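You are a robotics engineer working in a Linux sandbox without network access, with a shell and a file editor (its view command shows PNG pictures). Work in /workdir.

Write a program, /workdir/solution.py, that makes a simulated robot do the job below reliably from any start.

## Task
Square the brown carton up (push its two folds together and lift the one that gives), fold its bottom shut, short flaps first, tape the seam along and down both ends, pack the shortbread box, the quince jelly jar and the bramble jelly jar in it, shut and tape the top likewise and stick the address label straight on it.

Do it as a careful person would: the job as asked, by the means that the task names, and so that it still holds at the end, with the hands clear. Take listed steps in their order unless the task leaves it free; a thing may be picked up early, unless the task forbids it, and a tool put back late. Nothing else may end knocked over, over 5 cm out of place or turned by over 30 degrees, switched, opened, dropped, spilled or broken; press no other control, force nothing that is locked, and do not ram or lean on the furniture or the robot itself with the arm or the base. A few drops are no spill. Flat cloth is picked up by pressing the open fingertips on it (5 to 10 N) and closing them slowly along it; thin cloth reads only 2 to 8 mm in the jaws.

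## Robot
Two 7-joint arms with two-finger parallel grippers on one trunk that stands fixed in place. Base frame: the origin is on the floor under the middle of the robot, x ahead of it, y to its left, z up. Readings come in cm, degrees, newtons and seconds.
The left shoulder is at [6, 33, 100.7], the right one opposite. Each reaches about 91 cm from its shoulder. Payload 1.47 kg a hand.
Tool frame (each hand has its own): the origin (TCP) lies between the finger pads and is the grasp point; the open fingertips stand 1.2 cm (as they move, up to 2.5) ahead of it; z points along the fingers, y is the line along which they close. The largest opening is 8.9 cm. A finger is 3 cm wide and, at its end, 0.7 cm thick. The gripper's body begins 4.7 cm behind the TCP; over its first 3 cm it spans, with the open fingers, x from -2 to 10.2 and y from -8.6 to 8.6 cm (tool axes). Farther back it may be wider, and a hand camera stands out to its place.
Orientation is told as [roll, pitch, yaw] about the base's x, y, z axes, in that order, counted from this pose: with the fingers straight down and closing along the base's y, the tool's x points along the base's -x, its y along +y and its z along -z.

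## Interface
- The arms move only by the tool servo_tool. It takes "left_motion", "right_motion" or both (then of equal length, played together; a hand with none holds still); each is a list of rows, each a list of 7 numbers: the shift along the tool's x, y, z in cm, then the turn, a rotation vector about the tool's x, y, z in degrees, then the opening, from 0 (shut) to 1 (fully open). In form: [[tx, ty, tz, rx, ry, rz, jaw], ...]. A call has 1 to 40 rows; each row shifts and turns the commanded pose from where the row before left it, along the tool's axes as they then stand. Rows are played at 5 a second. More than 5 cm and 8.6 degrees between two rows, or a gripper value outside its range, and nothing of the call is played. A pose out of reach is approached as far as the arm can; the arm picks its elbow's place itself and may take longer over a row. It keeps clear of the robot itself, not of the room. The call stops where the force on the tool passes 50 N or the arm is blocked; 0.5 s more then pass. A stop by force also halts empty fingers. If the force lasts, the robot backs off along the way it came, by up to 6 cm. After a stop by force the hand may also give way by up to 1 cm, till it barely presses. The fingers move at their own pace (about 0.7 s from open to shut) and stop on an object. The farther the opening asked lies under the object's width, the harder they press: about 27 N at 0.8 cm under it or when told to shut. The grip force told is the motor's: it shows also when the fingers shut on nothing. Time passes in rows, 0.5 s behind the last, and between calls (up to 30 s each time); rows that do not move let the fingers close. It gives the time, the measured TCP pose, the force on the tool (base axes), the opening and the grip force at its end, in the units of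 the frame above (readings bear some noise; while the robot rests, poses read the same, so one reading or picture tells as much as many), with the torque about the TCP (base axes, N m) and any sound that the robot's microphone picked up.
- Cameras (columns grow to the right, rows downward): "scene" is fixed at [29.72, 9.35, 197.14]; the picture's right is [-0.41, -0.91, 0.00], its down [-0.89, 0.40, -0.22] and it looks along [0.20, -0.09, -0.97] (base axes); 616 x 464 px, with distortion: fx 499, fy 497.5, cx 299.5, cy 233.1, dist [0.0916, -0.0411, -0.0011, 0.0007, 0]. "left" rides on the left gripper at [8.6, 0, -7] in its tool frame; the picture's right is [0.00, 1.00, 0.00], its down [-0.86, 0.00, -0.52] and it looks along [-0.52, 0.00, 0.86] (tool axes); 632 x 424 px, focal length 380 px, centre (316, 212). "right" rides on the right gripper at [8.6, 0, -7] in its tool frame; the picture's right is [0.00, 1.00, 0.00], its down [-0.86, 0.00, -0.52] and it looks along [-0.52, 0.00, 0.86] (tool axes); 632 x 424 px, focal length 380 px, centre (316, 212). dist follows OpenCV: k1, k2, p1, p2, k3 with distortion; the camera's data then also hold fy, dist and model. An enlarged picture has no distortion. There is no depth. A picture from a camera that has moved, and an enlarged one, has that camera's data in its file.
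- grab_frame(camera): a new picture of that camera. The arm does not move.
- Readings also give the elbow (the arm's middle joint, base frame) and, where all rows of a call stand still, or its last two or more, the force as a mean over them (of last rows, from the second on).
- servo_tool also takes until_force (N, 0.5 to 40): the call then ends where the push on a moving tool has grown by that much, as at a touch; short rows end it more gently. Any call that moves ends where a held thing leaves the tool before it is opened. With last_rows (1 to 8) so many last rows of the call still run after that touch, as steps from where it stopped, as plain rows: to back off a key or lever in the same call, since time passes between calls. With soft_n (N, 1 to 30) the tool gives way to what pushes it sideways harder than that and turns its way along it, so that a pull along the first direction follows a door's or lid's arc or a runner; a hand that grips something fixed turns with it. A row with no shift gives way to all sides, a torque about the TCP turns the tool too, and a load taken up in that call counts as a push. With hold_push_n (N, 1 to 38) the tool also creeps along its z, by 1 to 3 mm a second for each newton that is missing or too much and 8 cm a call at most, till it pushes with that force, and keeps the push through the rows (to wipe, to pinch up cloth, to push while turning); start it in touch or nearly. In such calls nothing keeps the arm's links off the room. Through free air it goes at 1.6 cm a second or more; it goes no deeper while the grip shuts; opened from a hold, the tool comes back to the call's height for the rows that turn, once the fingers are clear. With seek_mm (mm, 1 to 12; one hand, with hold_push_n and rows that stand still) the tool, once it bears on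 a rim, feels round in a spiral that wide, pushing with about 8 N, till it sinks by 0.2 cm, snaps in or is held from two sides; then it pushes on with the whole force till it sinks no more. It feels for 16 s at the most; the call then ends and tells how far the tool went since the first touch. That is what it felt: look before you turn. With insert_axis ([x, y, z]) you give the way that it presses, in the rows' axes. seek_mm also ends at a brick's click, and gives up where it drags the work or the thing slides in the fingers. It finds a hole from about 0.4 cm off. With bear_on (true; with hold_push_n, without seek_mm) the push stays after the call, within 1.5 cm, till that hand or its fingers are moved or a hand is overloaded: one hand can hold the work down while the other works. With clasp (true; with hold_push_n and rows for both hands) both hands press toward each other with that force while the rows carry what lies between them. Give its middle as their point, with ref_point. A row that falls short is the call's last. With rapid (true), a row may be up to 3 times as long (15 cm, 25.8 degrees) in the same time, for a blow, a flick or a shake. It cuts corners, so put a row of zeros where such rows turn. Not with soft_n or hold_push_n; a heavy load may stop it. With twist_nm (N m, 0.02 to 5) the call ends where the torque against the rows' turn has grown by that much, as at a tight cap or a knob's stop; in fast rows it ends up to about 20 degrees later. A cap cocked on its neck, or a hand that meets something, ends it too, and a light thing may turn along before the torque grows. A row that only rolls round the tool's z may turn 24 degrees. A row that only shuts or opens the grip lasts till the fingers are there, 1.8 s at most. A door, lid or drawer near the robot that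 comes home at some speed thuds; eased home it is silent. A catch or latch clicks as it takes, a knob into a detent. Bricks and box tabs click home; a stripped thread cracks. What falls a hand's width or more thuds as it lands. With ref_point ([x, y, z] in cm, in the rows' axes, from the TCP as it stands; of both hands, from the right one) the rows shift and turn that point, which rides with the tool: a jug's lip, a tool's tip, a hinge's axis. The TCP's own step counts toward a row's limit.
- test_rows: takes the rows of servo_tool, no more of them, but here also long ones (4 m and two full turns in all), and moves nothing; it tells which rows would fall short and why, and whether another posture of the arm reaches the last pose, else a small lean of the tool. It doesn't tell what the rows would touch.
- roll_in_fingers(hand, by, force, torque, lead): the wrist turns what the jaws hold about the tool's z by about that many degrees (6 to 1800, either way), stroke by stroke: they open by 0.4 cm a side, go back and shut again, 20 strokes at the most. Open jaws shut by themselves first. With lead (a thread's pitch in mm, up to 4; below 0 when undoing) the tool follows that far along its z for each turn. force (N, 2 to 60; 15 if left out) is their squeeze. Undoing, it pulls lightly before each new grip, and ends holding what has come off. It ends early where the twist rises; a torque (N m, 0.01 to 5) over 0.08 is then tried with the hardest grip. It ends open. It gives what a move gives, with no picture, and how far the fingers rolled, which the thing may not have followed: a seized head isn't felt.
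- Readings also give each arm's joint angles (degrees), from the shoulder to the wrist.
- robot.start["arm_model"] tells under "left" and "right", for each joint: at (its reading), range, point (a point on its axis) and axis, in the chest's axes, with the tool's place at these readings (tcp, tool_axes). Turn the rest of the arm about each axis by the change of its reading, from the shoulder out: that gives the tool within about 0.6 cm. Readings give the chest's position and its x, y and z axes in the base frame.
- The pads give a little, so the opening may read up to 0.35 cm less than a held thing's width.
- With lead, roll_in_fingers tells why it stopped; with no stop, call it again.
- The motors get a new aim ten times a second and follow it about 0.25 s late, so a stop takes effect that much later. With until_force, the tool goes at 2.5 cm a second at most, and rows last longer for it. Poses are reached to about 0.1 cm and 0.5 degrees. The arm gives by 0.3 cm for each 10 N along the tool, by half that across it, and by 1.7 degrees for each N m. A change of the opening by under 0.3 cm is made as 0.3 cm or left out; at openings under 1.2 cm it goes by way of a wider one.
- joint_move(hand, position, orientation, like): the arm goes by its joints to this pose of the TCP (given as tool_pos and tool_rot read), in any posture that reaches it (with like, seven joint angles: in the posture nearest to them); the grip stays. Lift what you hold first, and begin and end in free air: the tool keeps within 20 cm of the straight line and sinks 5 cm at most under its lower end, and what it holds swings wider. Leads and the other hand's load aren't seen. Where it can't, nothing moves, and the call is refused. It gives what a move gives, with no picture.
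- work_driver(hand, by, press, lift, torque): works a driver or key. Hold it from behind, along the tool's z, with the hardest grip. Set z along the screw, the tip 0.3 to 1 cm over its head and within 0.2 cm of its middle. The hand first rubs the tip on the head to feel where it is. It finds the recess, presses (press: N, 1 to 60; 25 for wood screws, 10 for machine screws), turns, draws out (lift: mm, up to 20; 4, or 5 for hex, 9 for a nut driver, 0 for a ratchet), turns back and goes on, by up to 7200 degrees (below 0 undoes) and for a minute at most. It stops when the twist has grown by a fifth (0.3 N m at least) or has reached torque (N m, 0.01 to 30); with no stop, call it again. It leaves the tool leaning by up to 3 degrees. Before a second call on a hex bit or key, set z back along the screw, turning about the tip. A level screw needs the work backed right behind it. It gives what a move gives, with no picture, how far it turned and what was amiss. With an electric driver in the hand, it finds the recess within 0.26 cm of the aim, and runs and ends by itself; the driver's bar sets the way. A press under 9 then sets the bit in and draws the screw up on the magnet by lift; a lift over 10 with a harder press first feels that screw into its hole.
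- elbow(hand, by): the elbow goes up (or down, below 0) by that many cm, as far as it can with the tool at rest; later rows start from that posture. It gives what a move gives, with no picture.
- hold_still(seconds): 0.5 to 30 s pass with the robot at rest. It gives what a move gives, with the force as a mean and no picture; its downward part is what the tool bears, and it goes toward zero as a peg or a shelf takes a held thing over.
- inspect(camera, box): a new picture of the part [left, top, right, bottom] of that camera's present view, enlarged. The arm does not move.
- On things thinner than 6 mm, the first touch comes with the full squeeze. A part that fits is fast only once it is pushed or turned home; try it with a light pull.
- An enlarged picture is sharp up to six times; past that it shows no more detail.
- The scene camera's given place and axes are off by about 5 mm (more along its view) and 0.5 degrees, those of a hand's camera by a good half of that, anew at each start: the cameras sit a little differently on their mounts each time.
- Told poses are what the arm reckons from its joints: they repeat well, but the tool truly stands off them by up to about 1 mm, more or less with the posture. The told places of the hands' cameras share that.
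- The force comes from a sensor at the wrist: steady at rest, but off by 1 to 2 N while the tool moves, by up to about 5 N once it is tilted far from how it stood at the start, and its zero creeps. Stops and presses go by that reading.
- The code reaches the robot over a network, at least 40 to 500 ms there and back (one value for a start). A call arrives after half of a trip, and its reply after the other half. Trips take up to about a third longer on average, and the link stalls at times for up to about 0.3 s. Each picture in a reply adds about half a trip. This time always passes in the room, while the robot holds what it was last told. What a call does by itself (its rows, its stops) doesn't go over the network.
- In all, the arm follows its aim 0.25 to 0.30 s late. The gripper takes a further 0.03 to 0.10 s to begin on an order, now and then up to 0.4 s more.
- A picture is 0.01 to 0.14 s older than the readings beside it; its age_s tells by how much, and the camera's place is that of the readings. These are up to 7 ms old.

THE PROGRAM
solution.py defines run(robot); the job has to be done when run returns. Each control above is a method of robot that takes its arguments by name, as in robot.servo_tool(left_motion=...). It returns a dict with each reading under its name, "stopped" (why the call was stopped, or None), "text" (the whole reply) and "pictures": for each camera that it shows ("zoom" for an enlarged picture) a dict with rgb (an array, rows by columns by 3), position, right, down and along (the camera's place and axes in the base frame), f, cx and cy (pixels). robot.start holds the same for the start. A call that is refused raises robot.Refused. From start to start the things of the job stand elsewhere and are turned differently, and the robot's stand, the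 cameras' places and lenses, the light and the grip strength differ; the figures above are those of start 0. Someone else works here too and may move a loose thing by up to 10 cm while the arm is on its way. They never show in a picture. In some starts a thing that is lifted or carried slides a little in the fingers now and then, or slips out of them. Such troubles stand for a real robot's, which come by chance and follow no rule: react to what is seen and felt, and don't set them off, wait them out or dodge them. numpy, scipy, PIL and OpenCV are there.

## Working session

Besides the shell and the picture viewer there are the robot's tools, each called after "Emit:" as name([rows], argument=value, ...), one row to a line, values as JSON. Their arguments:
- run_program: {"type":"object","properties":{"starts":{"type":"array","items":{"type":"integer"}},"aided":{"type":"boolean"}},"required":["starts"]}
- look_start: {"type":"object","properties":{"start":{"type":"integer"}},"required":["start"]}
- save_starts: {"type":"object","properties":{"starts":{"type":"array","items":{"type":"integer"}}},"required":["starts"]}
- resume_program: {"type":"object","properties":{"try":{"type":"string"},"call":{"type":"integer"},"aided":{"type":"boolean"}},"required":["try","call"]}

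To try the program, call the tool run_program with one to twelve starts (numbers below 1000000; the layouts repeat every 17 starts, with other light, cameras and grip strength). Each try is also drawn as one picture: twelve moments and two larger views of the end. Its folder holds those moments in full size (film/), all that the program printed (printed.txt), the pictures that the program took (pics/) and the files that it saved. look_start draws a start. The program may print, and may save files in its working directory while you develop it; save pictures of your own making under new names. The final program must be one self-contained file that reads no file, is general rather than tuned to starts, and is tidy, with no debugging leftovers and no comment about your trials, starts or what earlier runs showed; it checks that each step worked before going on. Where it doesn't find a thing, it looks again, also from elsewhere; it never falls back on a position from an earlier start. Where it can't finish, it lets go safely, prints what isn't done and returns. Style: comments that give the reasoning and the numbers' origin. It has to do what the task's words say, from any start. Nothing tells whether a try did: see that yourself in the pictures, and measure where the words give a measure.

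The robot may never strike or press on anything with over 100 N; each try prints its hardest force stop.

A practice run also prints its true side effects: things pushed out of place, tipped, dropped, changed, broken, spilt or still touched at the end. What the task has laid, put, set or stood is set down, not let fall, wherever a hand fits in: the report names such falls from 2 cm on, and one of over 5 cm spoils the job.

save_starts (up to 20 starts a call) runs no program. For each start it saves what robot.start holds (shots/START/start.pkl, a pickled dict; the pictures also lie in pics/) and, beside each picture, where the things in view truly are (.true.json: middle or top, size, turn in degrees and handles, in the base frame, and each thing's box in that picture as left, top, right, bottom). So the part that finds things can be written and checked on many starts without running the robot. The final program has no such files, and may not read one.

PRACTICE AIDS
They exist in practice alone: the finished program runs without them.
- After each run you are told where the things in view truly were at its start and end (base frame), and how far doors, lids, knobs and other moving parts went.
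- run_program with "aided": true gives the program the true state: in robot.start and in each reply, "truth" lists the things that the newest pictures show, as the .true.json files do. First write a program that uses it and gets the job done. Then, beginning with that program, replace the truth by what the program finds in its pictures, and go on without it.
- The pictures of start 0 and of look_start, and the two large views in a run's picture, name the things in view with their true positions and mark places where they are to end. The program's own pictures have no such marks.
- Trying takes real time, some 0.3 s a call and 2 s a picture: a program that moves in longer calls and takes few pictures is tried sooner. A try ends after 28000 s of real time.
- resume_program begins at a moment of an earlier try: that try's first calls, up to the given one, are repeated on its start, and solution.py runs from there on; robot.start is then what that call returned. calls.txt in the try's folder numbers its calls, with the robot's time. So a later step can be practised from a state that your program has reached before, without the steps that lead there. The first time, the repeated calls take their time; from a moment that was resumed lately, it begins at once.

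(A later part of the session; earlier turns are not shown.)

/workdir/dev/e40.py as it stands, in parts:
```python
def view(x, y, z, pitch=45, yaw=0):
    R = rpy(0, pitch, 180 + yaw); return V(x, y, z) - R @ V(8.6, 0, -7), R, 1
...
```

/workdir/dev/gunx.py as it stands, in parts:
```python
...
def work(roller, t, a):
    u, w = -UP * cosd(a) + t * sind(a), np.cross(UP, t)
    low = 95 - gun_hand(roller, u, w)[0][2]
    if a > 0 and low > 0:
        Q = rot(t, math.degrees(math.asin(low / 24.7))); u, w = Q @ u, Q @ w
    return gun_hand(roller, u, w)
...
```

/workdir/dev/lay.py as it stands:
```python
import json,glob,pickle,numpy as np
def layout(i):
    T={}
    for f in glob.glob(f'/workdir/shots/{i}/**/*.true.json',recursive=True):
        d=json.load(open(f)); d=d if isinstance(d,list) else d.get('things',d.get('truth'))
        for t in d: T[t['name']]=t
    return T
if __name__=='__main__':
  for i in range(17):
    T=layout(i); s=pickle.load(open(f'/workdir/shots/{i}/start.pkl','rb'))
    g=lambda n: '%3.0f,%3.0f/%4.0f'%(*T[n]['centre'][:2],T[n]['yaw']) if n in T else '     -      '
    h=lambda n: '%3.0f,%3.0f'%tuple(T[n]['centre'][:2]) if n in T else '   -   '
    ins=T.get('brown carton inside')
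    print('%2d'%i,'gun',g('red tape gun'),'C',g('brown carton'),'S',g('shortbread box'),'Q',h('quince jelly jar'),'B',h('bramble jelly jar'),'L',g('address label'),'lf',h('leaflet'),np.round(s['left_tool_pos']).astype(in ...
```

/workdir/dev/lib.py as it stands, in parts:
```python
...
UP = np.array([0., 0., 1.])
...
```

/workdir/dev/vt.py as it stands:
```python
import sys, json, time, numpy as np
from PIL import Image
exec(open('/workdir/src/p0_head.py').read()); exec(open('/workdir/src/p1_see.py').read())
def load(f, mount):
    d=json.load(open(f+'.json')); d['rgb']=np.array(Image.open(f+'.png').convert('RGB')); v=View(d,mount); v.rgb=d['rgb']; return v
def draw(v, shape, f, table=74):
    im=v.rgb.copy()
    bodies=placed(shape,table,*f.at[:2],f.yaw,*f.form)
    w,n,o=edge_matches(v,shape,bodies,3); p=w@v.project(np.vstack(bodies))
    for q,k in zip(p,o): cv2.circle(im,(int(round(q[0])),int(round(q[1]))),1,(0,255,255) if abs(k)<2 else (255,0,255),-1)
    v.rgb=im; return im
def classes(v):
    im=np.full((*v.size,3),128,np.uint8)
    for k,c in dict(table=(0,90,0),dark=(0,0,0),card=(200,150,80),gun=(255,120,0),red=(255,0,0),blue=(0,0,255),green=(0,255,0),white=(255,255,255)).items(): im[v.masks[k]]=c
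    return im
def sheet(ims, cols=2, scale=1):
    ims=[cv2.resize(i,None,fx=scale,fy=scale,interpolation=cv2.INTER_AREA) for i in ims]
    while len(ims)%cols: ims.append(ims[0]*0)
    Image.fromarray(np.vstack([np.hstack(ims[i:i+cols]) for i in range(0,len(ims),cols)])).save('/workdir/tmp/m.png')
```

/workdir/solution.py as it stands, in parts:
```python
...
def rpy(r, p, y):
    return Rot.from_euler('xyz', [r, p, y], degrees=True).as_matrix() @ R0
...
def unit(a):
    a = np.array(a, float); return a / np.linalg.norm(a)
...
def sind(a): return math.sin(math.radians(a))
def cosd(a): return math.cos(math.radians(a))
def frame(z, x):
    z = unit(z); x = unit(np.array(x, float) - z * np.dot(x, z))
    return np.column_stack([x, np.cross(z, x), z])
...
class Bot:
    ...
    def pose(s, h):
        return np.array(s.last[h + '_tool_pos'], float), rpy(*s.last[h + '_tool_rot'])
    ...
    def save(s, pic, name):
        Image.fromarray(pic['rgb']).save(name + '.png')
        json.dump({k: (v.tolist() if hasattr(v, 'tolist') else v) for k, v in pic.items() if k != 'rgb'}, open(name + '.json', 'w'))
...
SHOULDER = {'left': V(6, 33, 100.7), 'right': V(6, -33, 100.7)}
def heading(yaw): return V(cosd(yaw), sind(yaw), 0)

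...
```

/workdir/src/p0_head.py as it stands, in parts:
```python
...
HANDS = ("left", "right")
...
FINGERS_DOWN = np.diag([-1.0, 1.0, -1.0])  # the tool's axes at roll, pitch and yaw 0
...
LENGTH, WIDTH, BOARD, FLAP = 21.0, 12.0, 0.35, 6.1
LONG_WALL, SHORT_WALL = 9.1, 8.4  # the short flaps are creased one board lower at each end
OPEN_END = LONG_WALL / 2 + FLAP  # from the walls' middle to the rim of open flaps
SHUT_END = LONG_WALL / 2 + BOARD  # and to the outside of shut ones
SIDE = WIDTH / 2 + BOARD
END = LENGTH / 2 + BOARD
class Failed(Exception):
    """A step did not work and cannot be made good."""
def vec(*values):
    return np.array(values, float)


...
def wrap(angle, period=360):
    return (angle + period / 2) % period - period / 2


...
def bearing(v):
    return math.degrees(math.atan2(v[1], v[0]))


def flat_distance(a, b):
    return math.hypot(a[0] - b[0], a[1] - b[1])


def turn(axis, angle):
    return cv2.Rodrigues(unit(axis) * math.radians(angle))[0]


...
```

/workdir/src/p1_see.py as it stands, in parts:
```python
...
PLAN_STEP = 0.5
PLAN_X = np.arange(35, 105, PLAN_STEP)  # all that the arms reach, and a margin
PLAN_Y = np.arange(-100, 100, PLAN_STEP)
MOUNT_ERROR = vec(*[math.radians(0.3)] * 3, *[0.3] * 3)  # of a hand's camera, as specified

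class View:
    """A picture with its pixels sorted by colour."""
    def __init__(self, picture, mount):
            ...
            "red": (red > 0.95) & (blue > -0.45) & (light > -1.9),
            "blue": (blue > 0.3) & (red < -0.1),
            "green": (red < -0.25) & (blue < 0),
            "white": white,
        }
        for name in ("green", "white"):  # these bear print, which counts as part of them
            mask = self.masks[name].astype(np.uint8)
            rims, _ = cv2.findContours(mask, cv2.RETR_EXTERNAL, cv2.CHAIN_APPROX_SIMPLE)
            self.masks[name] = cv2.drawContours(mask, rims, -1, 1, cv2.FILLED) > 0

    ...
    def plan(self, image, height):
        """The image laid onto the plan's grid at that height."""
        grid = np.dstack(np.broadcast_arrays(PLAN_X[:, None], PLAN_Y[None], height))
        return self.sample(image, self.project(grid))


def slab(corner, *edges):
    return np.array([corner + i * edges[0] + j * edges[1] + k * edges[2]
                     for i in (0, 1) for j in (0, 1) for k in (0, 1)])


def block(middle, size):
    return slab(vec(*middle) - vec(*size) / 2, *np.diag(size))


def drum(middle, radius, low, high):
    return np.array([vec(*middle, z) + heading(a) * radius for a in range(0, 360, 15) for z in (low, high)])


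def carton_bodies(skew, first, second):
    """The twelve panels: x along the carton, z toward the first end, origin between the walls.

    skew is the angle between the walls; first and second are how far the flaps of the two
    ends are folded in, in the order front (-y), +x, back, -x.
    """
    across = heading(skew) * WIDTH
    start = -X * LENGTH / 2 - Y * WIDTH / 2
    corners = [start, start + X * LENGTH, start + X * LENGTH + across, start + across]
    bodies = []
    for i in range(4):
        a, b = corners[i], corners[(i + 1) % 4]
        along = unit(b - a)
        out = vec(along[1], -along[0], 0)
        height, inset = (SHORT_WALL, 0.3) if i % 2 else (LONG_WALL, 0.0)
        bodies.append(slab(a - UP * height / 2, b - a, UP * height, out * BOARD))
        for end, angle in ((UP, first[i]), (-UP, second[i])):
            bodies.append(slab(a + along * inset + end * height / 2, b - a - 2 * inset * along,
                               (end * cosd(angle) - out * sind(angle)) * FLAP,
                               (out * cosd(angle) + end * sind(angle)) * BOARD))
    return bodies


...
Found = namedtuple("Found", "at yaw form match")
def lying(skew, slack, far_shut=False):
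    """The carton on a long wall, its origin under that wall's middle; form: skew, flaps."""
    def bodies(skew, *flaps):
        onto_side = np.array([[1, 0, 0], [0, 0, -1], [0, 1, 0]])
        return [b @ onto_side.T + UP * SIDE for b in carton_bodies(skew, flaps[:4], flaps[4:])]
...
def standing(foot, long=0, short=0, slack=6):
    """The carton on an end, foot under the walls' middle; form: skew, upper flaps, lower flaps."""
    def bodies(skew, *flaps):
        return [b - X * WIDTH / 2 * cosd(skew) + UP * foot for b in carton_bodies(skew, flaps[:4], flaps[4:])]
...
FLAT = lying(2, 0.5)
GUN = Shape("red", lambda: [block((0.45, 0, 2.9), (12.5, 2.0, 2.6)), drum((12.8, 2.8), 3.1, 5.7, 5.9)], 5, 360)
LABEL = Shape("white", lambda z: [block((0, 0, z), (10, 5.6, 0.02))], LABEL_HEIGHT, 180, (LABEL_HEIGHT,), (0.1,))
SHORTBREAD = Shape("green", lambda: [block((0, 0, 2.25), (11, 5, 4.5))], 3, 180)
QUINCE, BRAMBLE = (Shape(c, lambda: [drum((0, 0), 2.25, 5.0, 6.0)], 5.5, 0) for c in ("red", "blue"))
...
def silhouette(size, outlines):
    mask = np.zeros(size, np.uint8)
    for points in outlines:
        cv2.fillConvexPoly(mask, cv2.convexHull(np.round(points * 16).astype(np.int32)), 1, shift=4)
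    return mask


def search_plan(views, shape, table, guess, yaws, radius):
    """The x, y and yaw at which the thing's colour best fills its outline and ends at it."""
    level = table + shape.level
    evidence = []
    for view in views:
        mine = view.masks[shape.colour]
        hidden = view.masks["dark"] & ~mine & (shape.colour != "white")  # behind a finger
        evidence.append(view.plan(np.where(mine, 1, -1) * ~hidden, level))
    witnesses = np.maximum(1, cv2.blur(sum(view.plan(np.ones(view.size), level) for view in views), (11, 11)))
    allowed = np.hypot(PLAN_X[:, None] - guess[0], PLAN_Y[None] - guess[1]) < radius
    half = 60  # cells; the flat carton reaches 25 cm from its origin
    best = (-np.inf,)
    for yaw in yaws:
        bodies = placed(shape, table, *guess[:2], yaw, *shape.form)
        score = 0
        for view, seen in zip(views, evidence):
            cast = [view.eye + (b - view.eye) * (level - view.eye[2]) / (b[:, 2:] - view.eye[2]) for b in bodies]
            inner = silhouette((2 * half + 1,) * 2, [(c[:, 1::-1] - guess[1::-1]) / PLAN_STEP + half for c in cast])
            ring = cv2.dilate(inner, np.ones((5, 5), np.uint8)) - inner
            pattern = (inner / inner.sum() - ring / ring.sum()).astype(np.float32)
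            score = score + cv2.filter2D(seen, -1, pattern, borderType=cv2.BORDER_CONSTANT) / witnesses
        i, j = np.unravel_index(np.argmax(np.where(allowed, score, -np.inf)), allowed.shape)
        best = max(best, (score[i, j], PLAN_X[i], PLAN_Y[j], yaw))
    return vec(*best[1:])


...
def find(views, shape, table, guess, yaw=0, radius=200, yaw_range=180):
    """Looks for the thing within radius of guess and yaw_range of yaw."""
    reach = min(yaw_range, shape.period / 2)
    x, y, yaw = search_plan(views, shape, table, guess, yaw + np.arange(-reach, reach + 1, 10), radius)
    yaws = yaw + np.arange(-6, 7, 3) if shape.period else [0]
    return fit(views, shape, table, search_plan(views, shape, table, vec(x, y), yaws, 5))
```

View /workdir/tmp/m.png

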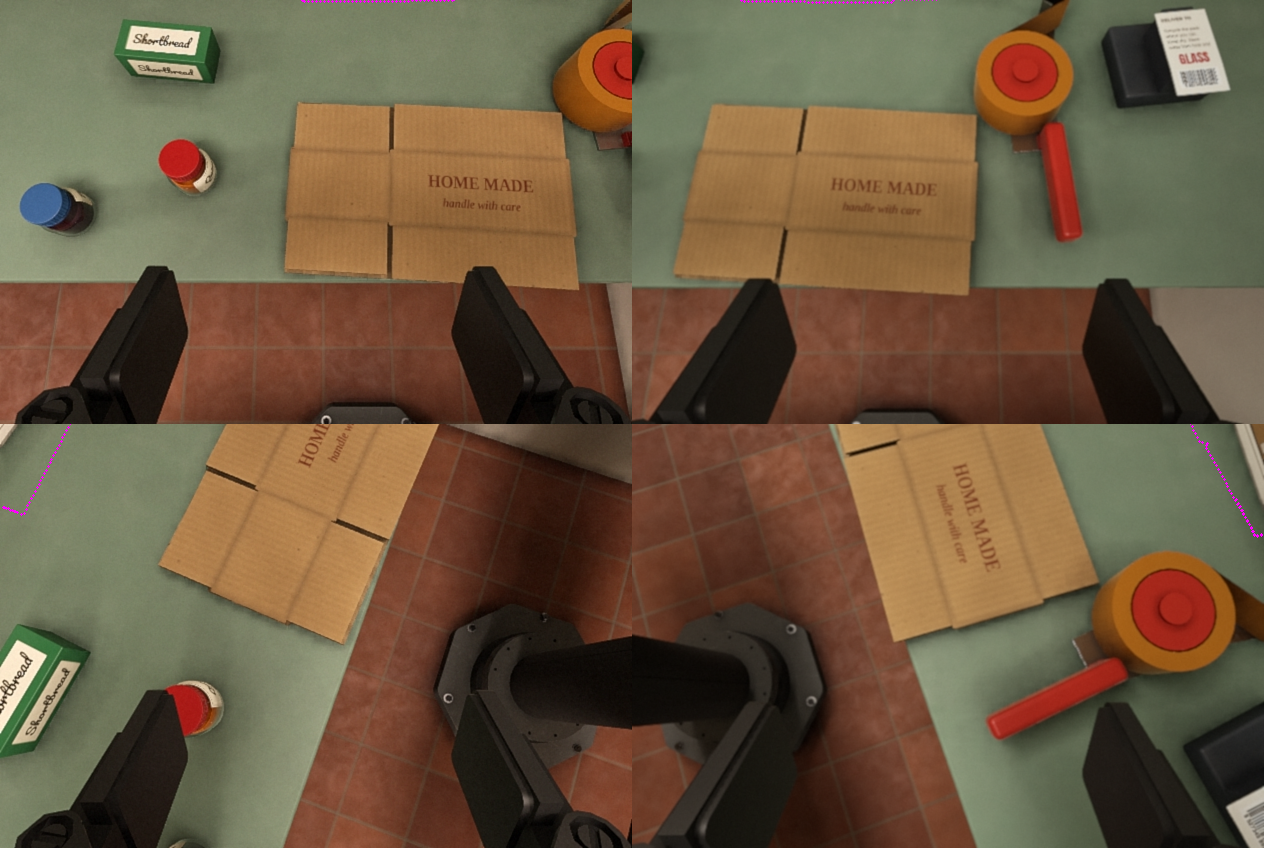

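```bash
cd /workdir; python - <<'E'
p='src/p1_see.py'; s=open(p).read()
s=s.replace('''    witnesses = np.maximum(1, cv2.blur(sum(view.plan(np.ones(view.size), level) for view in views), (11, 11)))
''','''    witnesses = sum(view.plan(np.ones(view.size), level) for view in views)
''')
s=s.replace(''', borderType=cv2.BORDER_CONSTANT) / witnesses
''',''', borderType=cv2.BORDER_CONSTANT)
        score /= np.maximum(1, cv2.filter2D(witnesses, -1, abs(pattern) / 2))  # the mean over the views
''')
s=s.replace('''[block((0.45, 0, 2.9), (12.5, 2.0, 2.6)), drum((12.8, 2.8), 3.1, 5.7, 5.9)]''','''[block((0.6, 0, 2.9), (12.8, 1.9, 2.6)), drum((12.95, 2.78), 3.58, 5.35, 5.45)]''')
s=s.replace('''        height, inset = (SHORT_WALL, 0.3) if i % 2 else (LONG_WALL, 0.0)
        bodies.append(slab(a - UP * height / 2, b - a, UP * height, out * BOARD))''','''        height = SHORT_WALL if i % 2 else LONG_WALL
        lap, inset = 0.15, 0.22  # a wall runs on past its crease; a flap stops short of it
        bodies.append(slab(a - along * lap - UP * height / 2, b - a + 2 * lap * along, UP * height, out * BOARD))''')
s=s.replace("MOUNT_ERROR = vec(*[math.radians(0.3)] * 3, *[0.3] * 3)  # of a hand's camera, as specified","MOUNT_ERROR = vec(*[math.radians(0.3)] * 3, 0.25, 0.25, 0.5)  # of a hand's camera, as specified")
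open(p,'w').write(s)
E
python dev/v2.py | cut -c1-120; python dev/lay.py | cut -c1-150; cat runs/*/log.txt runs/*/printed.txt 2>/dev/null | grep -oiE "(stopped|heard|leant|out of reach|warning|refused)[^|]{0,100}" | sed -E 's/[0-9.-]+/N/g' | sort | uniq -c | sort -rn | head -30
```

```text
17 [69.45 10.82 74.  ] -92.8 0.8423326133909287 [69.4, 10.8, 74.2] -93.0
   red tape gun  | [0.27 0.21] -0.2 m1.00 | [0.2  0.06] 0.1 m0.96
   address label  | [-0.04 -0.02] -0.2 m1.00 | [-0.12  0.1 ] 0.0 m0.82
   shortbread box  | [0.13 0.07] 0.2 m0.69 | [0.2  0.07] 0.1 m0.98
   quince jelly jar  | [-0.05 -0.08] 0.0 m1.00 | [-0.03  0.06] 0.0 m1.00
   bramble jelly jar  | [0.1  0.04] 0.0 m1.00
17 [69.37 10.89 74.  ] -92.8 0.9959946595460614 [ 1.7  0.1  0.   0.1 -0.   0.   0.  -0.1  0. ] 1.1811106204986572
[ 0.21  0.12 -0.7 ] [ 0.08  0.12 -0.53]
[ 0.33 -0.11 -0.04] [ 0.09  0.22 -0.68]
   red tape gun  | [-0.01  0.12] -0.3 m1.00 | [-0.    0.09] -0.2 m0.96
   address label  | [-0.12  0.18] -0.2 m1.00 | [0.02 0.16] 0.1 m1.00
   shortbread box  | [0.2  0.02] -0.4 m0.68 | [0.17 0.21] -0.9 m0.59
   quince jelly jar  | [0.  0.1] 0.0 m1.00 | [-0.13  0.1 ] 0.0 m1.00
   bramble jelly jar  | [-0.13  0.07] 0.0 m1.00
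5 [ 65.62 -17.31  74.  ] -130.3 0.5516304347826086 [65.4, -17.5, 74.2] -130.0
   red tape gun  | [-0.02  0.5 ] -0.3 m0.92 | [14.35 17.1 ] -24.2 m0.41
   address label  | [-0.    0.77] -0.8 m1.00 | [0.18 0.17] -0.4 m1.00
   shortbread box  | [0.32 0.37] 0.4 m0.69 | [ 0.09 -0.12] 0.8 m0.46
   quince jelly jar  | [0.5  0.46] 0.0 m0.96 | [ 0.1  -0.12] 0.0 m0.83
   bramble jelly jar  | [0.37 0.08] 0.0 m1.00
5 [ 65.44 -17.41  74.  ] -129.9 0.7198917456021651 [ 2.2  0.1  0.  -0.   0.   0.   0.   0.   0. ] 1.1224069595336914
[ 0.16 -0.04 -0.25] [ 0.06 -0.27  0.54]
[-0.1  -0.18  0.04] [ 0.02 -0.2   0.33]
   red tape gun  | [0.02 0.17] -0.3 m0.97 | [14.13 17.05] -23.4 m0.41
   address label  | [-0.02  0.31] -0.8 m1.00 | [0.   0.11] -0.4 m1.00
   shortbread box  | [-0.09  0.15] 0.2 m0.75 | [-0.07 -0.02] 0.6 m0.69
   quince jelly jar  | [-0.04  0.24] 0.0 m0.96 | [-0.15 -0.06] 0.0 m0.96
   bramble jelly jar  | [-0.09  0.01] 0.0 m1.00
12 [63.16  5.64 74.  ] -93.5 0.4785714285714286 [63.1, 5.5, 74.2] -93.0
   red tape gun  | [0.14 0.33] -0.3 m0.98 | [0.2  0.29] -0.1 m0.97
   address label  | [0.05 0.3 ] 0.4 m1.00 | [0.04 0.38] 0.5 m1.00
   shortbread box  | [ 0.04 -0.35] 0.3 m0.69 | [0.15 0.04] -0.3 m0.50
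   quince jelly jar  | [ 0.27 -0.2 ] 0.0 m1.00 | [ 0.13 -0.31] 0.0 m0.67
   bramble jelly jar  | [ 0.43 -0.53] 0.0 m1.00
12 [63.13  5.46 74.  ] -93.4 0.7511460379829732 [ 2.   0.   0.   0.  -0.  -0.1  0.  -0.  -0. ] 0.8931269645690918
[0.17 0.1  0.11] [ 0.18 -0.32  0.76]
[-0.17  0.07 -0.02] [-0.28 -0.12 -0.26]
   red tape gun  | [0.11 0.09] -0.3 m0.98 | [0.1  0.06] -0.2 m0.99
   address label  | [-0.01  0.12] 0.3 m1.00 | [0.   0.13] 0.5 m1.00
   shortbread box  | [-0.16 -0.02] 0.1 m0.72 | [-0.08  0.06] -0.2 m0.70
   quince jelly jar  | [-0.13  0.05] 0.0 m1.00 | [-0.13  0.03] 0.0 m0.94
   bramble jelly jar  | [-0.05 -0.08] 0.0 m1.00
 0 gun  72,-24/   5 C  69, 11/ -93 S  65, 41/-163 Q  56, 32 B  72, 28 L  63,-43/ -75 lf    -    [ 30  65 103] [ 45  -9 105] 380 False (424, 632)
 1 gun  72,-19/   5 C  62, 18/ -82 S  66, 47/   8 Q  61, 37 B  78, 29 L  62,-36/ -78 lf    -    [ 27  67 109] [ 46  -7 103] 380 False (424, 632)
 2 gun      -       C  60, 10/ -94 S  62, 32/ -88 Q  71, 39 B  72, 26 L  66,-41/ -65 lf    -    [ 37  28 109] [ 38 -10 106] 380 False (424, 632)
 3 gun  72,-24/   5 C  66,  7/-107 S  72, 39/  94 Q  65, 28 B  76, 28 L  66,-38/-100 lf    -    [ 31  65 109] [ 44 -15 105] 380 False (424, 632)
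 4 gun  72,-24/   5 C  61, 10/ -94 S  66, 32/ 108 Q  80, 28 B  63, 46 L  71,-41/ -74 lf    -    [ 47  26 101] [ 45 -11 102] 380 False (424, 632)
 5 gun      -       C  65,-18/-130 S  69,  6/-119 Q  58,  2 B  58, 17 L  65,-69/ -94 lf    -    [46  6 99] [ 40 -31 107] 380 False (424, 632)
 6 gun      -       C      -       S  75, 32/-120 Q  60, 22 B  71, 20 L  70,-46/-116 lf    -    [ 34  62 106] [ 38 -10 107] 380 False (424, 632)
 7 gun  72,-14/   5 C  62, 20/ -75 S  75, 40/ -26 Q  63, 39 B  58, 56 L  67,-32/-125 lf    -    [ 41  32 106] [46  1 99] 380 False (424, 632)
 8 gun  72,-24/   5 C  62,  8/ -78 S  76, 34/ -95 Q  65, 44 B  60, 25 L  61,-40/ -83 lf    -    [ 37  28 109] [45 -9 98] 380 False (424, 632)
 9 gun  72,-24/   5 C  63,  9/ -84 S  76, 30/-141 Q  64, 24 B  61, 38 L  65,-40/-126 lf    -    [ 38  27 109] [ 44 -13 103] 380 False (424, 632)
10 gun  72,-19/   5 C  70, 13/ -93 S  74, 40/  44 Q  72, 30 B  60, 47 L  73,-37/ -77 lf    -    [ 51  41 105] [ 45  -9 104] 380 False (424, 632)
11 gun  72,-24/   5 C  63, 10/ -78 S  76, 28/ -73 Q  62, 31 B  61, 40 L  59,-42/-114 lf    -    [ 51  28 101] [46 -8 99] 380 False (424, 632)
12 gun      -       C      -       S  80, 31/ -96 Q  65, 27 B  60, 41 L  77,-40/ -84 lf    -    [ 31  64 105] [ 38 -10 107] 380 False (424, 632)
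13 gun  72,-19/   5 C  69, 16/-103 S  78, 36/ 115 Q  64, 36 B  57, 52 L  61,-36/ -59 lf    -    [ 47  43 100] [ 45  -9 101] 380 False (424, 632)
14 gun      -       C  63, -3/ -96 S  78, 17/  78 Q  59, 18 B  56, 30 L  73,-49/ -88 lf    -    [ 41  22 105] [ 43 -16 106] 380 False (424, 632)
15 gun  72,-14/   5 C  69, 20/-120 S  74, 41/ 155 Q  59, 42 B  64, 54 L  74,-30/-111 lf    -    [ 44  47 101] [50 -3 99] 380 False (424, 632)
16 gun  72,-44/   5 C  64,-15/-119 S  65, 15/ -12 Q  68,  5 B  70, 27 L  60,-61/ -87 lf    -    [ 49   9 106] [ 44 -24 103] 380 False (424, 632)
     32 heard: rip
     20 stopped in row N (right hand): the force on the tool changed by as much as was asked; the commanded pose no
     13 out of reach, approached as far as the arm can: row N (row N: the arm is stretched; short by N cm
     12 stopped in row N (left hand): the held thing left the tool; the commanded pose is now the measured one
     11 stopped in row N (right hand): the held thing left the tool; the commanded pose is now the measured one
     11 leant on something, up to N N stopped in row N (right hand): the arm was blocked (forearm on something o
      8 stopped in row N (right hand): the force on the tool changed by as much as was asked; the commanded pose n
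      8 heard: rip, rip
      7 heard: rip']
      6 stopped in row N (left hand): the force on the tool changed by as much as was asked; the commanded pose now
      5 stopped in row N (left hand): the force on the tool passed its limit at N N (the readings are from after t
      5 out of reach, approached as far as the arm can: row N (row N: the arm is stretched; short by N cm and N degr
      5 leant on something, up to N N stopped in row N (right hand): the arm was blocked (hand on something outs
      4 out of reach, approached as far as the arm can: row N (row N: the arm would meet the other arm; sho
      4 out of reach, approached as far as the arm can: row N (row N: joint N at its end (N is at the shoulder); short b
      4 leant on something, up to N N']
      3 stopped in row N (left hand): the arm was blocked (hand on something outside); the commanded pose is now th
      3 stopped in row N (left hand): the arm was blocked (hand on something outside); the commanded pose is now t
      3 out of reach, approached as far as the arm can: row N (row N: joint N at its end (N is at the shoul
      3 leant on something, up to N N
      3 heard: snap
      3 heard: rip, rip']
      2 out of reach, approached as far as the arm can: row N (row N: the arm is stretched; short by N cm heard: snap
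      2 out of reach, approached as far as the arm can: row N (row N: joint N at its end (N is at the shoulder); short
      2 heard: snap']
      2 heard: rip, snap, rip
      2 heard: rip, rip, rip']
      2 Refused: it found no way there; nothing moved
      2 Refused(got["refused"])
      1 stopped': None, 'text': 'right hand would fall short: row N (row N: the arm is stretched; short by N cm 
```

```bash
cd /workdir; cat runs/*/log.txt runs/*/printed.txt runs/*/calls.txt 2>/dev/null | grep -E "out of reach|leant on|would fall short|left the tool" | grep -oE "(out of reach|leant on|would fall short|stopped in).*" | sed -E 's/[0-9.-]+/N/g' | sort | uniq -c | sort -rn | head -14 | cut -c1-330; sed -n 1,6p runs/059_start17/calls.txt | cut -c1-300; cat dev/e28.py dev/e29.py dev/e33.py dev/e35.py; grep -h "slid\|left the tool" runs/0[01]*/printed.txt | head -5 | cut -c1-400
```

```text
     13 stopped in row N (left hand): the held thing left the tool; the commanded pose is now the measured one
     13 out of reach, approached as far as the arm can: row N (row N: the arm is stretched; short by N cm
     12 stopped in row N (right hand): the held thing left the tool; the commanded pose is now the measured one
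     11 leant on something, up to N N stopped in row N (right hand): the arm was blocked (forearm on something outside); the commanded pose is now t
      6 out of reach, approached as far as the arm can: row N (row N: joint N at its end (N is at the shoulder); short by N cm and N degrees)
      5 out of reach, approached as far as the arm can: row N (row N: the arm is stretched; short by N cm and N degrees)
      5 leant on something, up to N N stopped in row N (right hand): the arm was blocked (hand on something outside); the commanded pose is now the 
      4 out of reach, approached as far as the arm can: row N (row N: the arm would meet the other arm; sho
      4 leant on something, up to N N']
      3 out of reach, approached as far as the arm can: row N (row N: joint N at its end (N is at the shoul
      3 leant on something, up to N N
      2 out of reach, approached as far as the arm can: row N (row N: the arm is stretched; short by N cm heard: snap
      1 would fall short: row N (row N: the arm is stretched; short by N cm and N degrees; no clear posture reaches the last pose from here)', 'right hand would fall short': 'row N (row N: the arm is stretched; short by N cm and N degrees; no clear posture reaches the last pose from here)', 'pictures': {}}
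      1 out of reach, approached as far as the arm can: row N (row N: the arm would meet the robot's body; short by N cm and N degrees)"]
1 4.0 s joint_move
2 8.1 s joint_move
3 10.0 s servo_tool
4 10.2 s grab_frame
5 10.7 s grab_frame
6 12.8 s servo_tool
def middle(b):
    b.snap('scene'); c = b.T['brown carton']; k = b.T['back wall']
    return (V(*c['centre']) + V(*k['centre'])) / 2 * V(1, 1, 0) + UP * TABLE
def run(robot):
    b = Bot(robot); b.joints = True; b.jaw['left'] = .7
    b.go('left', (V(50, 48, 108), rpy(0, 20, 180), 1))
    return_gun(b)
    b.go('left', (V(45, 30, 100), rpy(0, 0, 180), 1))
    c = middle(b); carry(b, c + UP * 11, b.T['brown carton']['yaw'], V(60, 5, 85), -90)
    c = middle(b); quarter_turn(b, c, b.T['brown carton']['yaw'], V(62, 5, 0), 6.35, 10.65)
    log(b.T['brown carton'], b.T.get('back wall'))
    ready(b); b.snap('scene', 'q1')
def middle(b):
    b.snap('scene'); c = b.T['brown carton']; k = b.T['back wall']
    return (V(*c['centre']) + V(*k['centre'])) / 2 * V(1, 1, 0) + UP * TABLE
def run(robot):
    b = Bot(robot); b.joints = True
    c = middle(b); quarter_turn(b, c, b.T['brown carton']['yaw'], V(62, 5, 0), 4.9, 6.35)
    ready(b); b.snap('scene', 'q1')
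    for k in b.T: log(k, b.T[k]['centre'], b.T[k].get('size'), b.T[k].get('now'), b.T[k].get('foot_top_z'), b.T[k].get('handles'))
    b.go('left', (V(50, 15, 105), rpy(0, 0, 180), .6))
    b.go('right', cam_pose(V(54, -22, 111), V(54, 15, 111), (1, 0, 0))); b.snap('right', 'side')
    b.go('left', (V(54, 15, 105), rpy(0, 0, 90), .6)); b.snap('right', 'front')
    ready(b)
def middle(b, z):
    b.snap('scene'); f, k = V(*b.T['front top flap']['centre']), V(*b.T['back top flap']['centre'])
    m = (f + k) / 2; m[2] = z; l, r = V(*b.T['left top flap']['centre']), V(*b.T['right top flap']['centre'])
    return m, math.degrees(math.atan2((r - l)[1], (r - l)[0]))
def run(robot):
    b = Bot(robot); b.verbose = False; b.joints = True
    m, yaw = middle(b, 80)
    carry(b, m, yaw, V(62, 2, 80), -56)
    m, yaw = middle(b, 83.75); log(m, yaw)
    b.go('right', (V(50, -28, 104), rpy(0, 0, 180), 1))
    t = heading(yaw + 180)
    hold_flaps(b, m, t, .6)
    pick_gun(b)
    T, y = tape(b, m, t, 55, -4.5); b.show()
    for a in (-55, -45, -40, -35):
        T.go((y + .3, -4.8, a))
        if 'snap' in b.last['text']: break
    T.go((y + 4, -4.8, -65), (y + 9, 0, -70), step=1.5)
    b.holding = False
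    p, R = b.cmd['left']; b.go('left', (p + UP * 15, R), (V(58, 22, 120), R), (V(55, 45, 112), rpy(0, 20, 180)))
    b.snap('scene', 'a1', (230, 150, 400, 300))
def run(robot):
    b = Bot(robot); b.verbose = False; b.holding = True; b.jaw['left'] = .5
    t = heading(123.7)
    for d in ((0, -1), (0, -5), (4, -9), (-3, -8), (4, -3)):
        c = V(62.15 + d[0], 1.65 + d[1], 83.75)
        b.go('right', work(c - t * 17 + UP * 6, t, 45), step=3, turn=6)
        b.go('right', work(c - t * 14 + UP * 0, t, 50), step=2, turn=6)
        for z in np.arange(-.5, -5.1, -.5):
            b.go('right', work(c - t * 14 + UP * z, t, 50))
            if 'leant' in b.last['text']: break
        log(d, z, b.last['right_tool_pos'], b.last['right_joint angles'], re.findall('.*leant.*', b.last['text']))
        b.go('right', work(c - t * 14 + UP * 3, t, 50), step=2)
[27.7]  L [65.18, 17.83, 76.61] [-0.4, -10.8, -88.7] F[0.5, 1.3, -0.3] T[0.06, 0.06, 0.04] w4.44 R [65.21, -8.33, 86.54] [-0.1, -10.1, 90.0] F[-0.3, -1.7, 1.0] T[0.07, 0.01, 0.05] w4.52 stopped in row 3 (right hand): the held thing left the tool; the commanded pose is now the measured one
[13.1]  R [65.52, -26.22, 102.04] [-0.4, 0.0, 4.8] F[1.7, -1.5, -0.5] T[0.15, 0.24, 0.0] w0.0 heard: thud stopped in row 1 (right hand): the held thing left the tool; the commanded pose is now the measured one
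```

```bash
cd /workdir; grep -v "^   T" runs/049_start17/log.txt | cut -c1-170 | tail -24; ls runs/049_start17 | head -30; grep -E "^   T" runs/049_start17/log.txt | tail -7 | cut -c1-150
```

```text
[379]  L 60.5,1.9,79.9 F 0,-0,0 w5.8 r 0,-0,-180 j 25,41,6,86,-4,53,32
[381]  L 60.6,1.7,90.4 F -0,-1,0 w5.8 r -0,0,-180 j 25,34,6,80,-4,66,32
[60.6, 1.6, 76.8] 5 180.0
[385]  L 71.6,27.8,85.5 F -0,-1,-0 w7.2 r -0,0,-180 j 4,44,1,72,-1,64,5
[387]  L 71.5,27.9,80.5 F -0,-1,1 w7.2 r -0,0,-180 j 4,47,1,75,-1,58,5
[390]  L 71.5,27.8,80.5 F -1,0,2 w4.4 r -0,0,-180 j 4,47,1,75,-1,58,5
[392]  L 71.5,27.8,98.4 F 0,-1,-1 w4.4 r -0,0,-180 j 4,41,1,55,-1,84,5
[394]  L 61.7,7.6,98.3 F -0,-1,-2 w4.4 r -0,0,-180 j 21,28,6,76,-3,76,26
[402]  L 63.4,7.7,81.8 F -0,-1,-2 w4.4 r -0,0,-180 j 20,40,5,86,-4,55,26
[404]  L 63.4,7.8,81.2 F -0,-1,-1 w4.4 r -0,0,-180 j 20,40,5,86,-4,54,26 stopped in row 4 (left hand): the force on the tool changed by as much as was asked; the commande
[405]  L 63.4,7.7,81.3 F 0,-2,1 w5.8 r -0,0,-180 j 20,40,5,86,-4,54,26
[407]  L 63.5,7.8,91.2 F -0,-1,-0 w5.8 r -0,-0,-180 j 20,34,5,79,-3,67,26
[63.4, 7.3, 77.5] 6 -4.0
[410]  L 55.7,31.9,85.2 F -0,-1,0 w7.2 r 0,-0,170 j 2,14,-1,120,0,46,-9
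[412]  L 55.7,31.9,80.3 F 0,-1,0 w7.2 r 0,0,170 j 2,19,-0,122,0,39,-9
[414]  L 55.7,31.9,80.3 F -0,0,3 w4.4 r 0,0,170 j 2,19,-0,122,0,39,-9
[416]  L 55.7,31.9,98.3 F -0,-1,-2 w4.4 r 0,0,170 j 2,5,-0,109,0,67,-9
[422]  L 59.5,7.8,98.2 F -0,-1,-2 w4.4 r -0,0,5 j 3,26,29,83,-12,74,-142
[430]  L 57.8,7.8,84.6 F -0,-1,0 w4.4 r -0,0,5 j 3,30,27,100,-16,54,-138 stopped in row 12 (left hand): the force on the tool changed by as much as was asked; the command
[431]  L 57.8,7.8,84.6 F -0,-1,-1 w4.4 r -0,0,5 j 3,30,27,100,-16,54,-138 stopped in row 2 (left hand): the force on the tool changed by as much as was asked; the command
[432]  L 57.8,7.8,84.6 F 0,-1,0 w5.7 r -0,0,5 j 3,30,27,100,-16,54,-138
[434]  L 57.6,7.8,91.3 F -0,-0,-0 w5.7 r -0,0,5 j 2,25,29,96,-13,62,-140
[57.9, 6.8, 77.5] 4 129.0
[438] joint [4, -16, 0, 128, 0, 68, 5] L 45.0,30.0,100.0 F -0,-1,0 w5.7 r -0,0,-180 j 4,-16,0,128,0,68,5
bramble jelly jar.json
bramble jelly jar.png
calls.txt
film
film.png
log.txt
packed.json
packed.png
pics
printed.txt
quince jelly jar.json
quince jelly jar.png
shortbread box.json
shortbread box.png
solution.py
   T  66.8 4.6 78.7 -90.0 90 bbf=90 fbf=90 lbf=90 lw=90
   T bramble jelly jar 66.8 4.6 78.7 -90.0 90 bbf=90 fbf=90 lbf=90 lw=90 rbf=90
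   T  66.8 4.6 78.7 -90.0 90 bbf=90 fbf=90 lbf=90 lw=90
   T  66.8 4.6 78.7 -90.0 90 bbf=90 fbf=90 lbf=90 lw=90 rbf=90
   T quince jelly jar 66.8 4.6 78.7 -90.0 90 rbf=90
   T  66.8 4.6 78.7 -90.0 90 rbf=90
   T packed 66.8 4.6 78.7 -90.0 90 lbf=90 lw=90 rbf=90
```

```bash
cd /workdir/src; python - <<'E'
p='p1_see.py'; s=open(p).read()
s=s.replace("cv2.drawContours(mask, rims, -1, 1, cv2.FILLED) > 0","silhouette(self.size, rims) > 0")
open(p,'w').write(s)
E
cat > p2_move.py <<'E'

# ---------------------------------------------------------------- moving

Pose = namedtuple("Pose", "at axes jaw", defaults=(None,))  # of the TCP; jaw None: as it is
STROKE = 8.88  # the jaws' full opening
HALF_FINGER = 1.5
CAMERA_AT = vec(8.6, 0, -7)  # in the tool's frame, with the picture's right, down and depth
CAMERA_AXES = np.array([[0, 1, 0], [-0.856, 0, -0.517], [-0.517, 0, 0.856]])
READY = {"left": vec(45, 30, 100), "right": vec(45, -25, 100)}
READY_JOINTS = [0, 0, 0, 105, 0, 75, 0]  # elbow up and every joint far from its ends


class Setback(Exception):
    """A move went otherwise than meant; the step may be tried afresh."""


class Dropped(Setback):
    """The held thing has left the fingers."""


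def tips_at(point, axes, jaw):
    """The pose that has the middle between the fingertips at point.

    The fingers swing on links of 5.5 cm, so they reach farther the more they close.
    """
    ahead = math.sqrt(5.5 ** 2 - (jaw * STROKE / 2 - 0.9) ** 2) - 2.98
    return Pose(point - axes[:, 2] * ahead, axes, jaw)


def camera_at(eye, target, up=X):
    """The pose, with open fingers, from which the hand's camera looks from eye at target."""
    along = unit(target - eye)
    right = unit(np.cross(along, up))
    axes = np.column_stack([right, np.cross(along, right), along]) @ CAMERA_AXES
    axes = Rotation.from_matrix(axes).as_matrix()
    return Pose(eye - axes @ CAMERA_AT, axes, 1)


def shifted(pose, shift, jaw=None):
    return Pose(pose.at + shift, pose.axes, pose.jaw if jaw is None else jaw)


class Arms:
    """Moves the hands through poses in the base frame and keeps track of where they are told to be.

    That is not where they are: the arms give like springs, and a push is made by aiming
    into the thing.
    """

    def __init__(self, robot):
        self.robot = robot
        self.last = robot.start
        self.aim = {hand: Pose(None, None, 1) for hand in HANDS}
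        self.carrying = None  # the hand that holds a thing
        self.heard = []
        self.settle()

    def measured(self, hand):
        return Pose(vec(*self.last[hand + "_tool_pos"]), rpy(*self.last[hand + "_tool_rot"]), self.aim[hand].jaw)

    def force(self, hand):
        return vec(*self.last[hand + "_ft_force"])

    def width(self, hand):
        return self.last[hand + "_grip_width"]

    def settle(self, hands=HANDS):
        """Takes the measured pose for the aim, as the robot does after a stop."""
        for hand in hands:
            self.aim[hand] = self.measured(hand)

    def note(self, reply):
        self.last = reply
        self.heard += re.findall(r"rip|snap|thud", " ".join(re.findall(r"heard: (.*)", reply["text"])))

    def interpolate(self, paths, step, swing):
        """One pose a row for each hand; the hands pass their n-th waypoints together."""
        trails = {hand: [self.aim[hand]] for hand in paths}
        for k in range(max(map(len, paths.values()))):
            legs = {}
            for hand, path in paths.items():
                here, there = trails[hand][-1], path[min(k, len(path) - 1)]
                legs[hand] = (here, there.at - here.at, Rotation.from_matrix(here.axes.T @ there.axes).as_rotvec(),
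                              here.jaw if there.jaw is None else there.jaw)
            count = max(1, *(math.ceil(max(np.linalg.norm(shift) / step, np.degrees(np.linalg.norm(spin)) / swing))
                             for _, shift, spin, _ in legs.values()))
            for hand, (here, shift, spin, jaw) in legs.items():
                trails[hand] += [Pose(here.at + shift * s, here.axes @ cv2.Rodrigues(spin * s)[0], jaw)
                                 for s in np.arange(1, count + 1) / count]
        return {hand: trail[1:] for hand, trail in trails.items()}

    def rows(self, hand, trail):
        rows = []
        for here, there in zip([self.aim[hand]] + trail, trail):
            spin = Rotation.from_matrix(here.axes.T @ there.axes).as_rotvec(degrees=True)
            rows.append([float(v) for v in (*here.axes.T @ (there.at - here.at), *spin, min(1, max(0, there.jaw)))])
        return rows

    def move(self, step=4.0, swing=8.0, touch=None, **paths):
        """Plays lists of poses (left=, right=), at most step cm and swing degrees a row.

        With touch, it ends where the push has grown by that much, and returns whether it did.
        """
        trails = self.interpolate(paths, step, swing)
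        while any(trails.values()):
            motions = {hand + "_motion": self.rows(hand, trail[:40]) for hand, trail in trails.items()}
            self.note(self.robot.servo_tool(**motions, **({"until_force": touch} if touch else {})))
            text, stop, before = self.last["text"], self.last["stopped"], dict(self.aim)
            if not stop:
                self.aim.update({hand: trail[:40][-1] for hand, trail in trails.items()})
                trails = {hand: trail[40:] for hand, trail in trails.items()}
            else:
                row = re.search(r"stopped in row (\d+)(?: \((\w+) hand)?", text)
                done = min(int(row[1]) if row else 1, *map(len, trails.values()))
                self.aim.update({hand: trail[done - 1] for hand, trail in trails.items()})
                self.settle()
                if "as was asked" in text:
                    return True
                if "left the tool" not in text:
                    raise Setback(f"the arm was stopped: {stop}")
                if row[2] == self.carrying:
                    self.carrying = None
                    raise Dropped(f"the {row[2]} hand lost what it held")
                # Card that only passed between the fingers counts as held too. Go on, and
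                # give a resting hand back the push that the stop took from it.
                rest = {hand: trails[hand][done - 1:] if hand in trails else [before[hand]] for hand in HANDS}
                trails = self.interpolate(rest, step * 1.05, swing * 1.05)
            short = [float(v) for v in re.findall(r"short by ([\d.]+) cm", text)]
            if "leant on" in text or max(short, default=0) > 1.5:
                raise Setback("the arm met something or fell short")
        return False

    def go(self, hand, *poses, **options):
        return self.move(**{hand: poses}, **options)

    def shift(self, hand, shift, **options):
        return self.go(hand, shifted(self.aim[hand], shift), **options)

    def approach(self, **options):
        """A move through what should be free air. 10 N is twice the sensor's error on the move."""
        if self.move(touch=10, **options):
            raise Setback("something was in the way")

    def grip(self, hand, jaw):
        self.go(hand, *[self.aim[hand]._replace(jaw=jaw)] * 2)

    def press(self, hand, normal, force, zero, stiffness=15, limit=2.5):
        """Creeps against a face until it pushes back with that force; at most limit cm."""
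        gone = 0
        for _ in range(14):
            missing = force - (self.force(hand) - zero) @ normal
            if abs(missing) < max(1, 0.12 * force):
                break
            creep = float(np.clip(missing / stiffness, -0.5, 0.5))
            gone += creep
            if gone > limit:
                raise Setback("what was to be pressed gave way")
            self.shift(hand, -normal * creep)
        return gone

    def by_joints(self, hand, pose, like):
        angles = Rotation.from_matrix(pose.axes @ FINGERS_DOWN).as_euler("xyz", degrees=True)
        try:
            self.note(self.robot.joint_move(hand=hand, position=pose.at.tolist(), orientation=angles.tolist(),
                                            like=[float(q) for q in like]))
        except self.robot.Refused as refusal:
            raise Setback(f"the {hand} arm finds no way: {refusal}") from None
        self.settle(HANDS if self.last["stopped"] else [hand])
        if self.last["stopped"]:
            raise Setback(f"the arm was stopped: {self.last['stopped']}")

    def ready(self, hand):
        self.by_joints(hand, Pose(READY[hand], rpy(0, 0, 180)), READY_JOINTS)

E
cat > p3_job.py <<'E'

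# ---------------------------------------------------------------- the job

TABLE_HEIGHT = 74.0  # a standard bench; the first touch makes it exact
WORK_X = 61.5  # the carton is well on the table here, and both arms reach all its sides
CROSSWISE = -90  # the carton's yaw when its length runs from left to right
GOOD_MATCH = 0.55  # a fit on the wrong thing, or in the wrong stance, stays far below this

# width is where the fingers grip, radius covers the footprint, lean is how far the hand leans
# on it, and slot is its place in the carton: along, across, and the hand's yaw to the carton.
Good = namedtuple("Good", "name shape width height radius lean slot")
GOODS = (Good("shortbread box", SHORTBREAD, 5.0, 4.5, 6.0, 0, (3.3, 0.0, 180)),
         Good("quince jelly jar", QUINCE, 4.5, 6.0, 2.6, 8, (-3.3, 2.95, 180)),
         Good("bramble jelly jar", BRAMBLE, 4.5, 6.0, 2.6, 8, (-3.3, -2.95, 0)))
UPRIGHT_REACH = 69.5  # from the shoulder, with the fingers straight down and the elbow still bent
WRIST = 24.7  # from the TCP back to the wrist's middle

# The gun is held from above near the front of its handle, close to its centre of weight;
# held otherwise it swivels in the fingers. The roller's axle is given in the tool's frame.
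GUN_GRIP = vec(2.8, 0, 3.1)
ROLLER = vec(-20.5, -3.17, 0.2)
ROLLER_RADIUS = 1.2
TAPE_DOWN = 4.2  # how far the tape goes down the ends: nearly half the wall


def carton_axes(yaw):
    """Along the carton, to the robot's right, and across it, away from the robot."""
    return heading(yaw), heading(yaw + 90)


def clasp(middle, yaw, gap, pitch, toe):
    """Both hands with their fingertips gap outside the short walls, toed in toward middle.

    Two spread fingertips a side hold the carton against turning between them.
    """
    along, across = carton_axes(yaw)
    poses = {}
    for hand, out, lift, inward in zip(HANDS, (-along, along), np.broadcast_to(pitch, 2), np.broadcast_to(toe, 2)):
        forward = across * sind(lift) - UP * cosd(lift)
        axes = frame(forward * cosd(inward) - out * sind(inward), out)
        poses[hand] = tips_at(middle + out * (END + gap) + axes[:, 0] * HALF_FINGER, axes, 0.4)
    return poses


def together(stations):
    return {hand: [poses[hand] for poses in stations] for hand in HANDS}


class Job:
    def __init__(self, robot):
        self.robot = robot
        self.arms = Arms(robot)
        self.table = TABLE_HEIGHT
        self.mounts = {hand: np.zeros(6) for hand in HANDS}
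        self.views = []  # the newest pictures of the carton, while it has not been touched since
        self.carton = self.gun = self.label = None
        self.goods = {}
        self.free = None

    # ------------------------------------------------------------ looking

    def picture(self, hand):
        return View(self.robot.grab_frame(camera=hand)["pictures"][hand], self.mounts[hand])

    def look(self, **poses):
        self.arms.move(**{hand: [pose] for hand, pose in poses.items()})
        self.arms.settle(poses)
        return [self.picture(hand) for hand in poses]

    def overview(self, y):
        """High over the table's front edge: the picture takes in a strip 80 cm wide."""
        return camera_at(vec(48, y, self.table + 50), vec(60, y, self.table))

    def search(self, shape, name, hand, views=(), **limits):
        """Finds a thing anywhere on the table, with further overviews if the given ones fail."""
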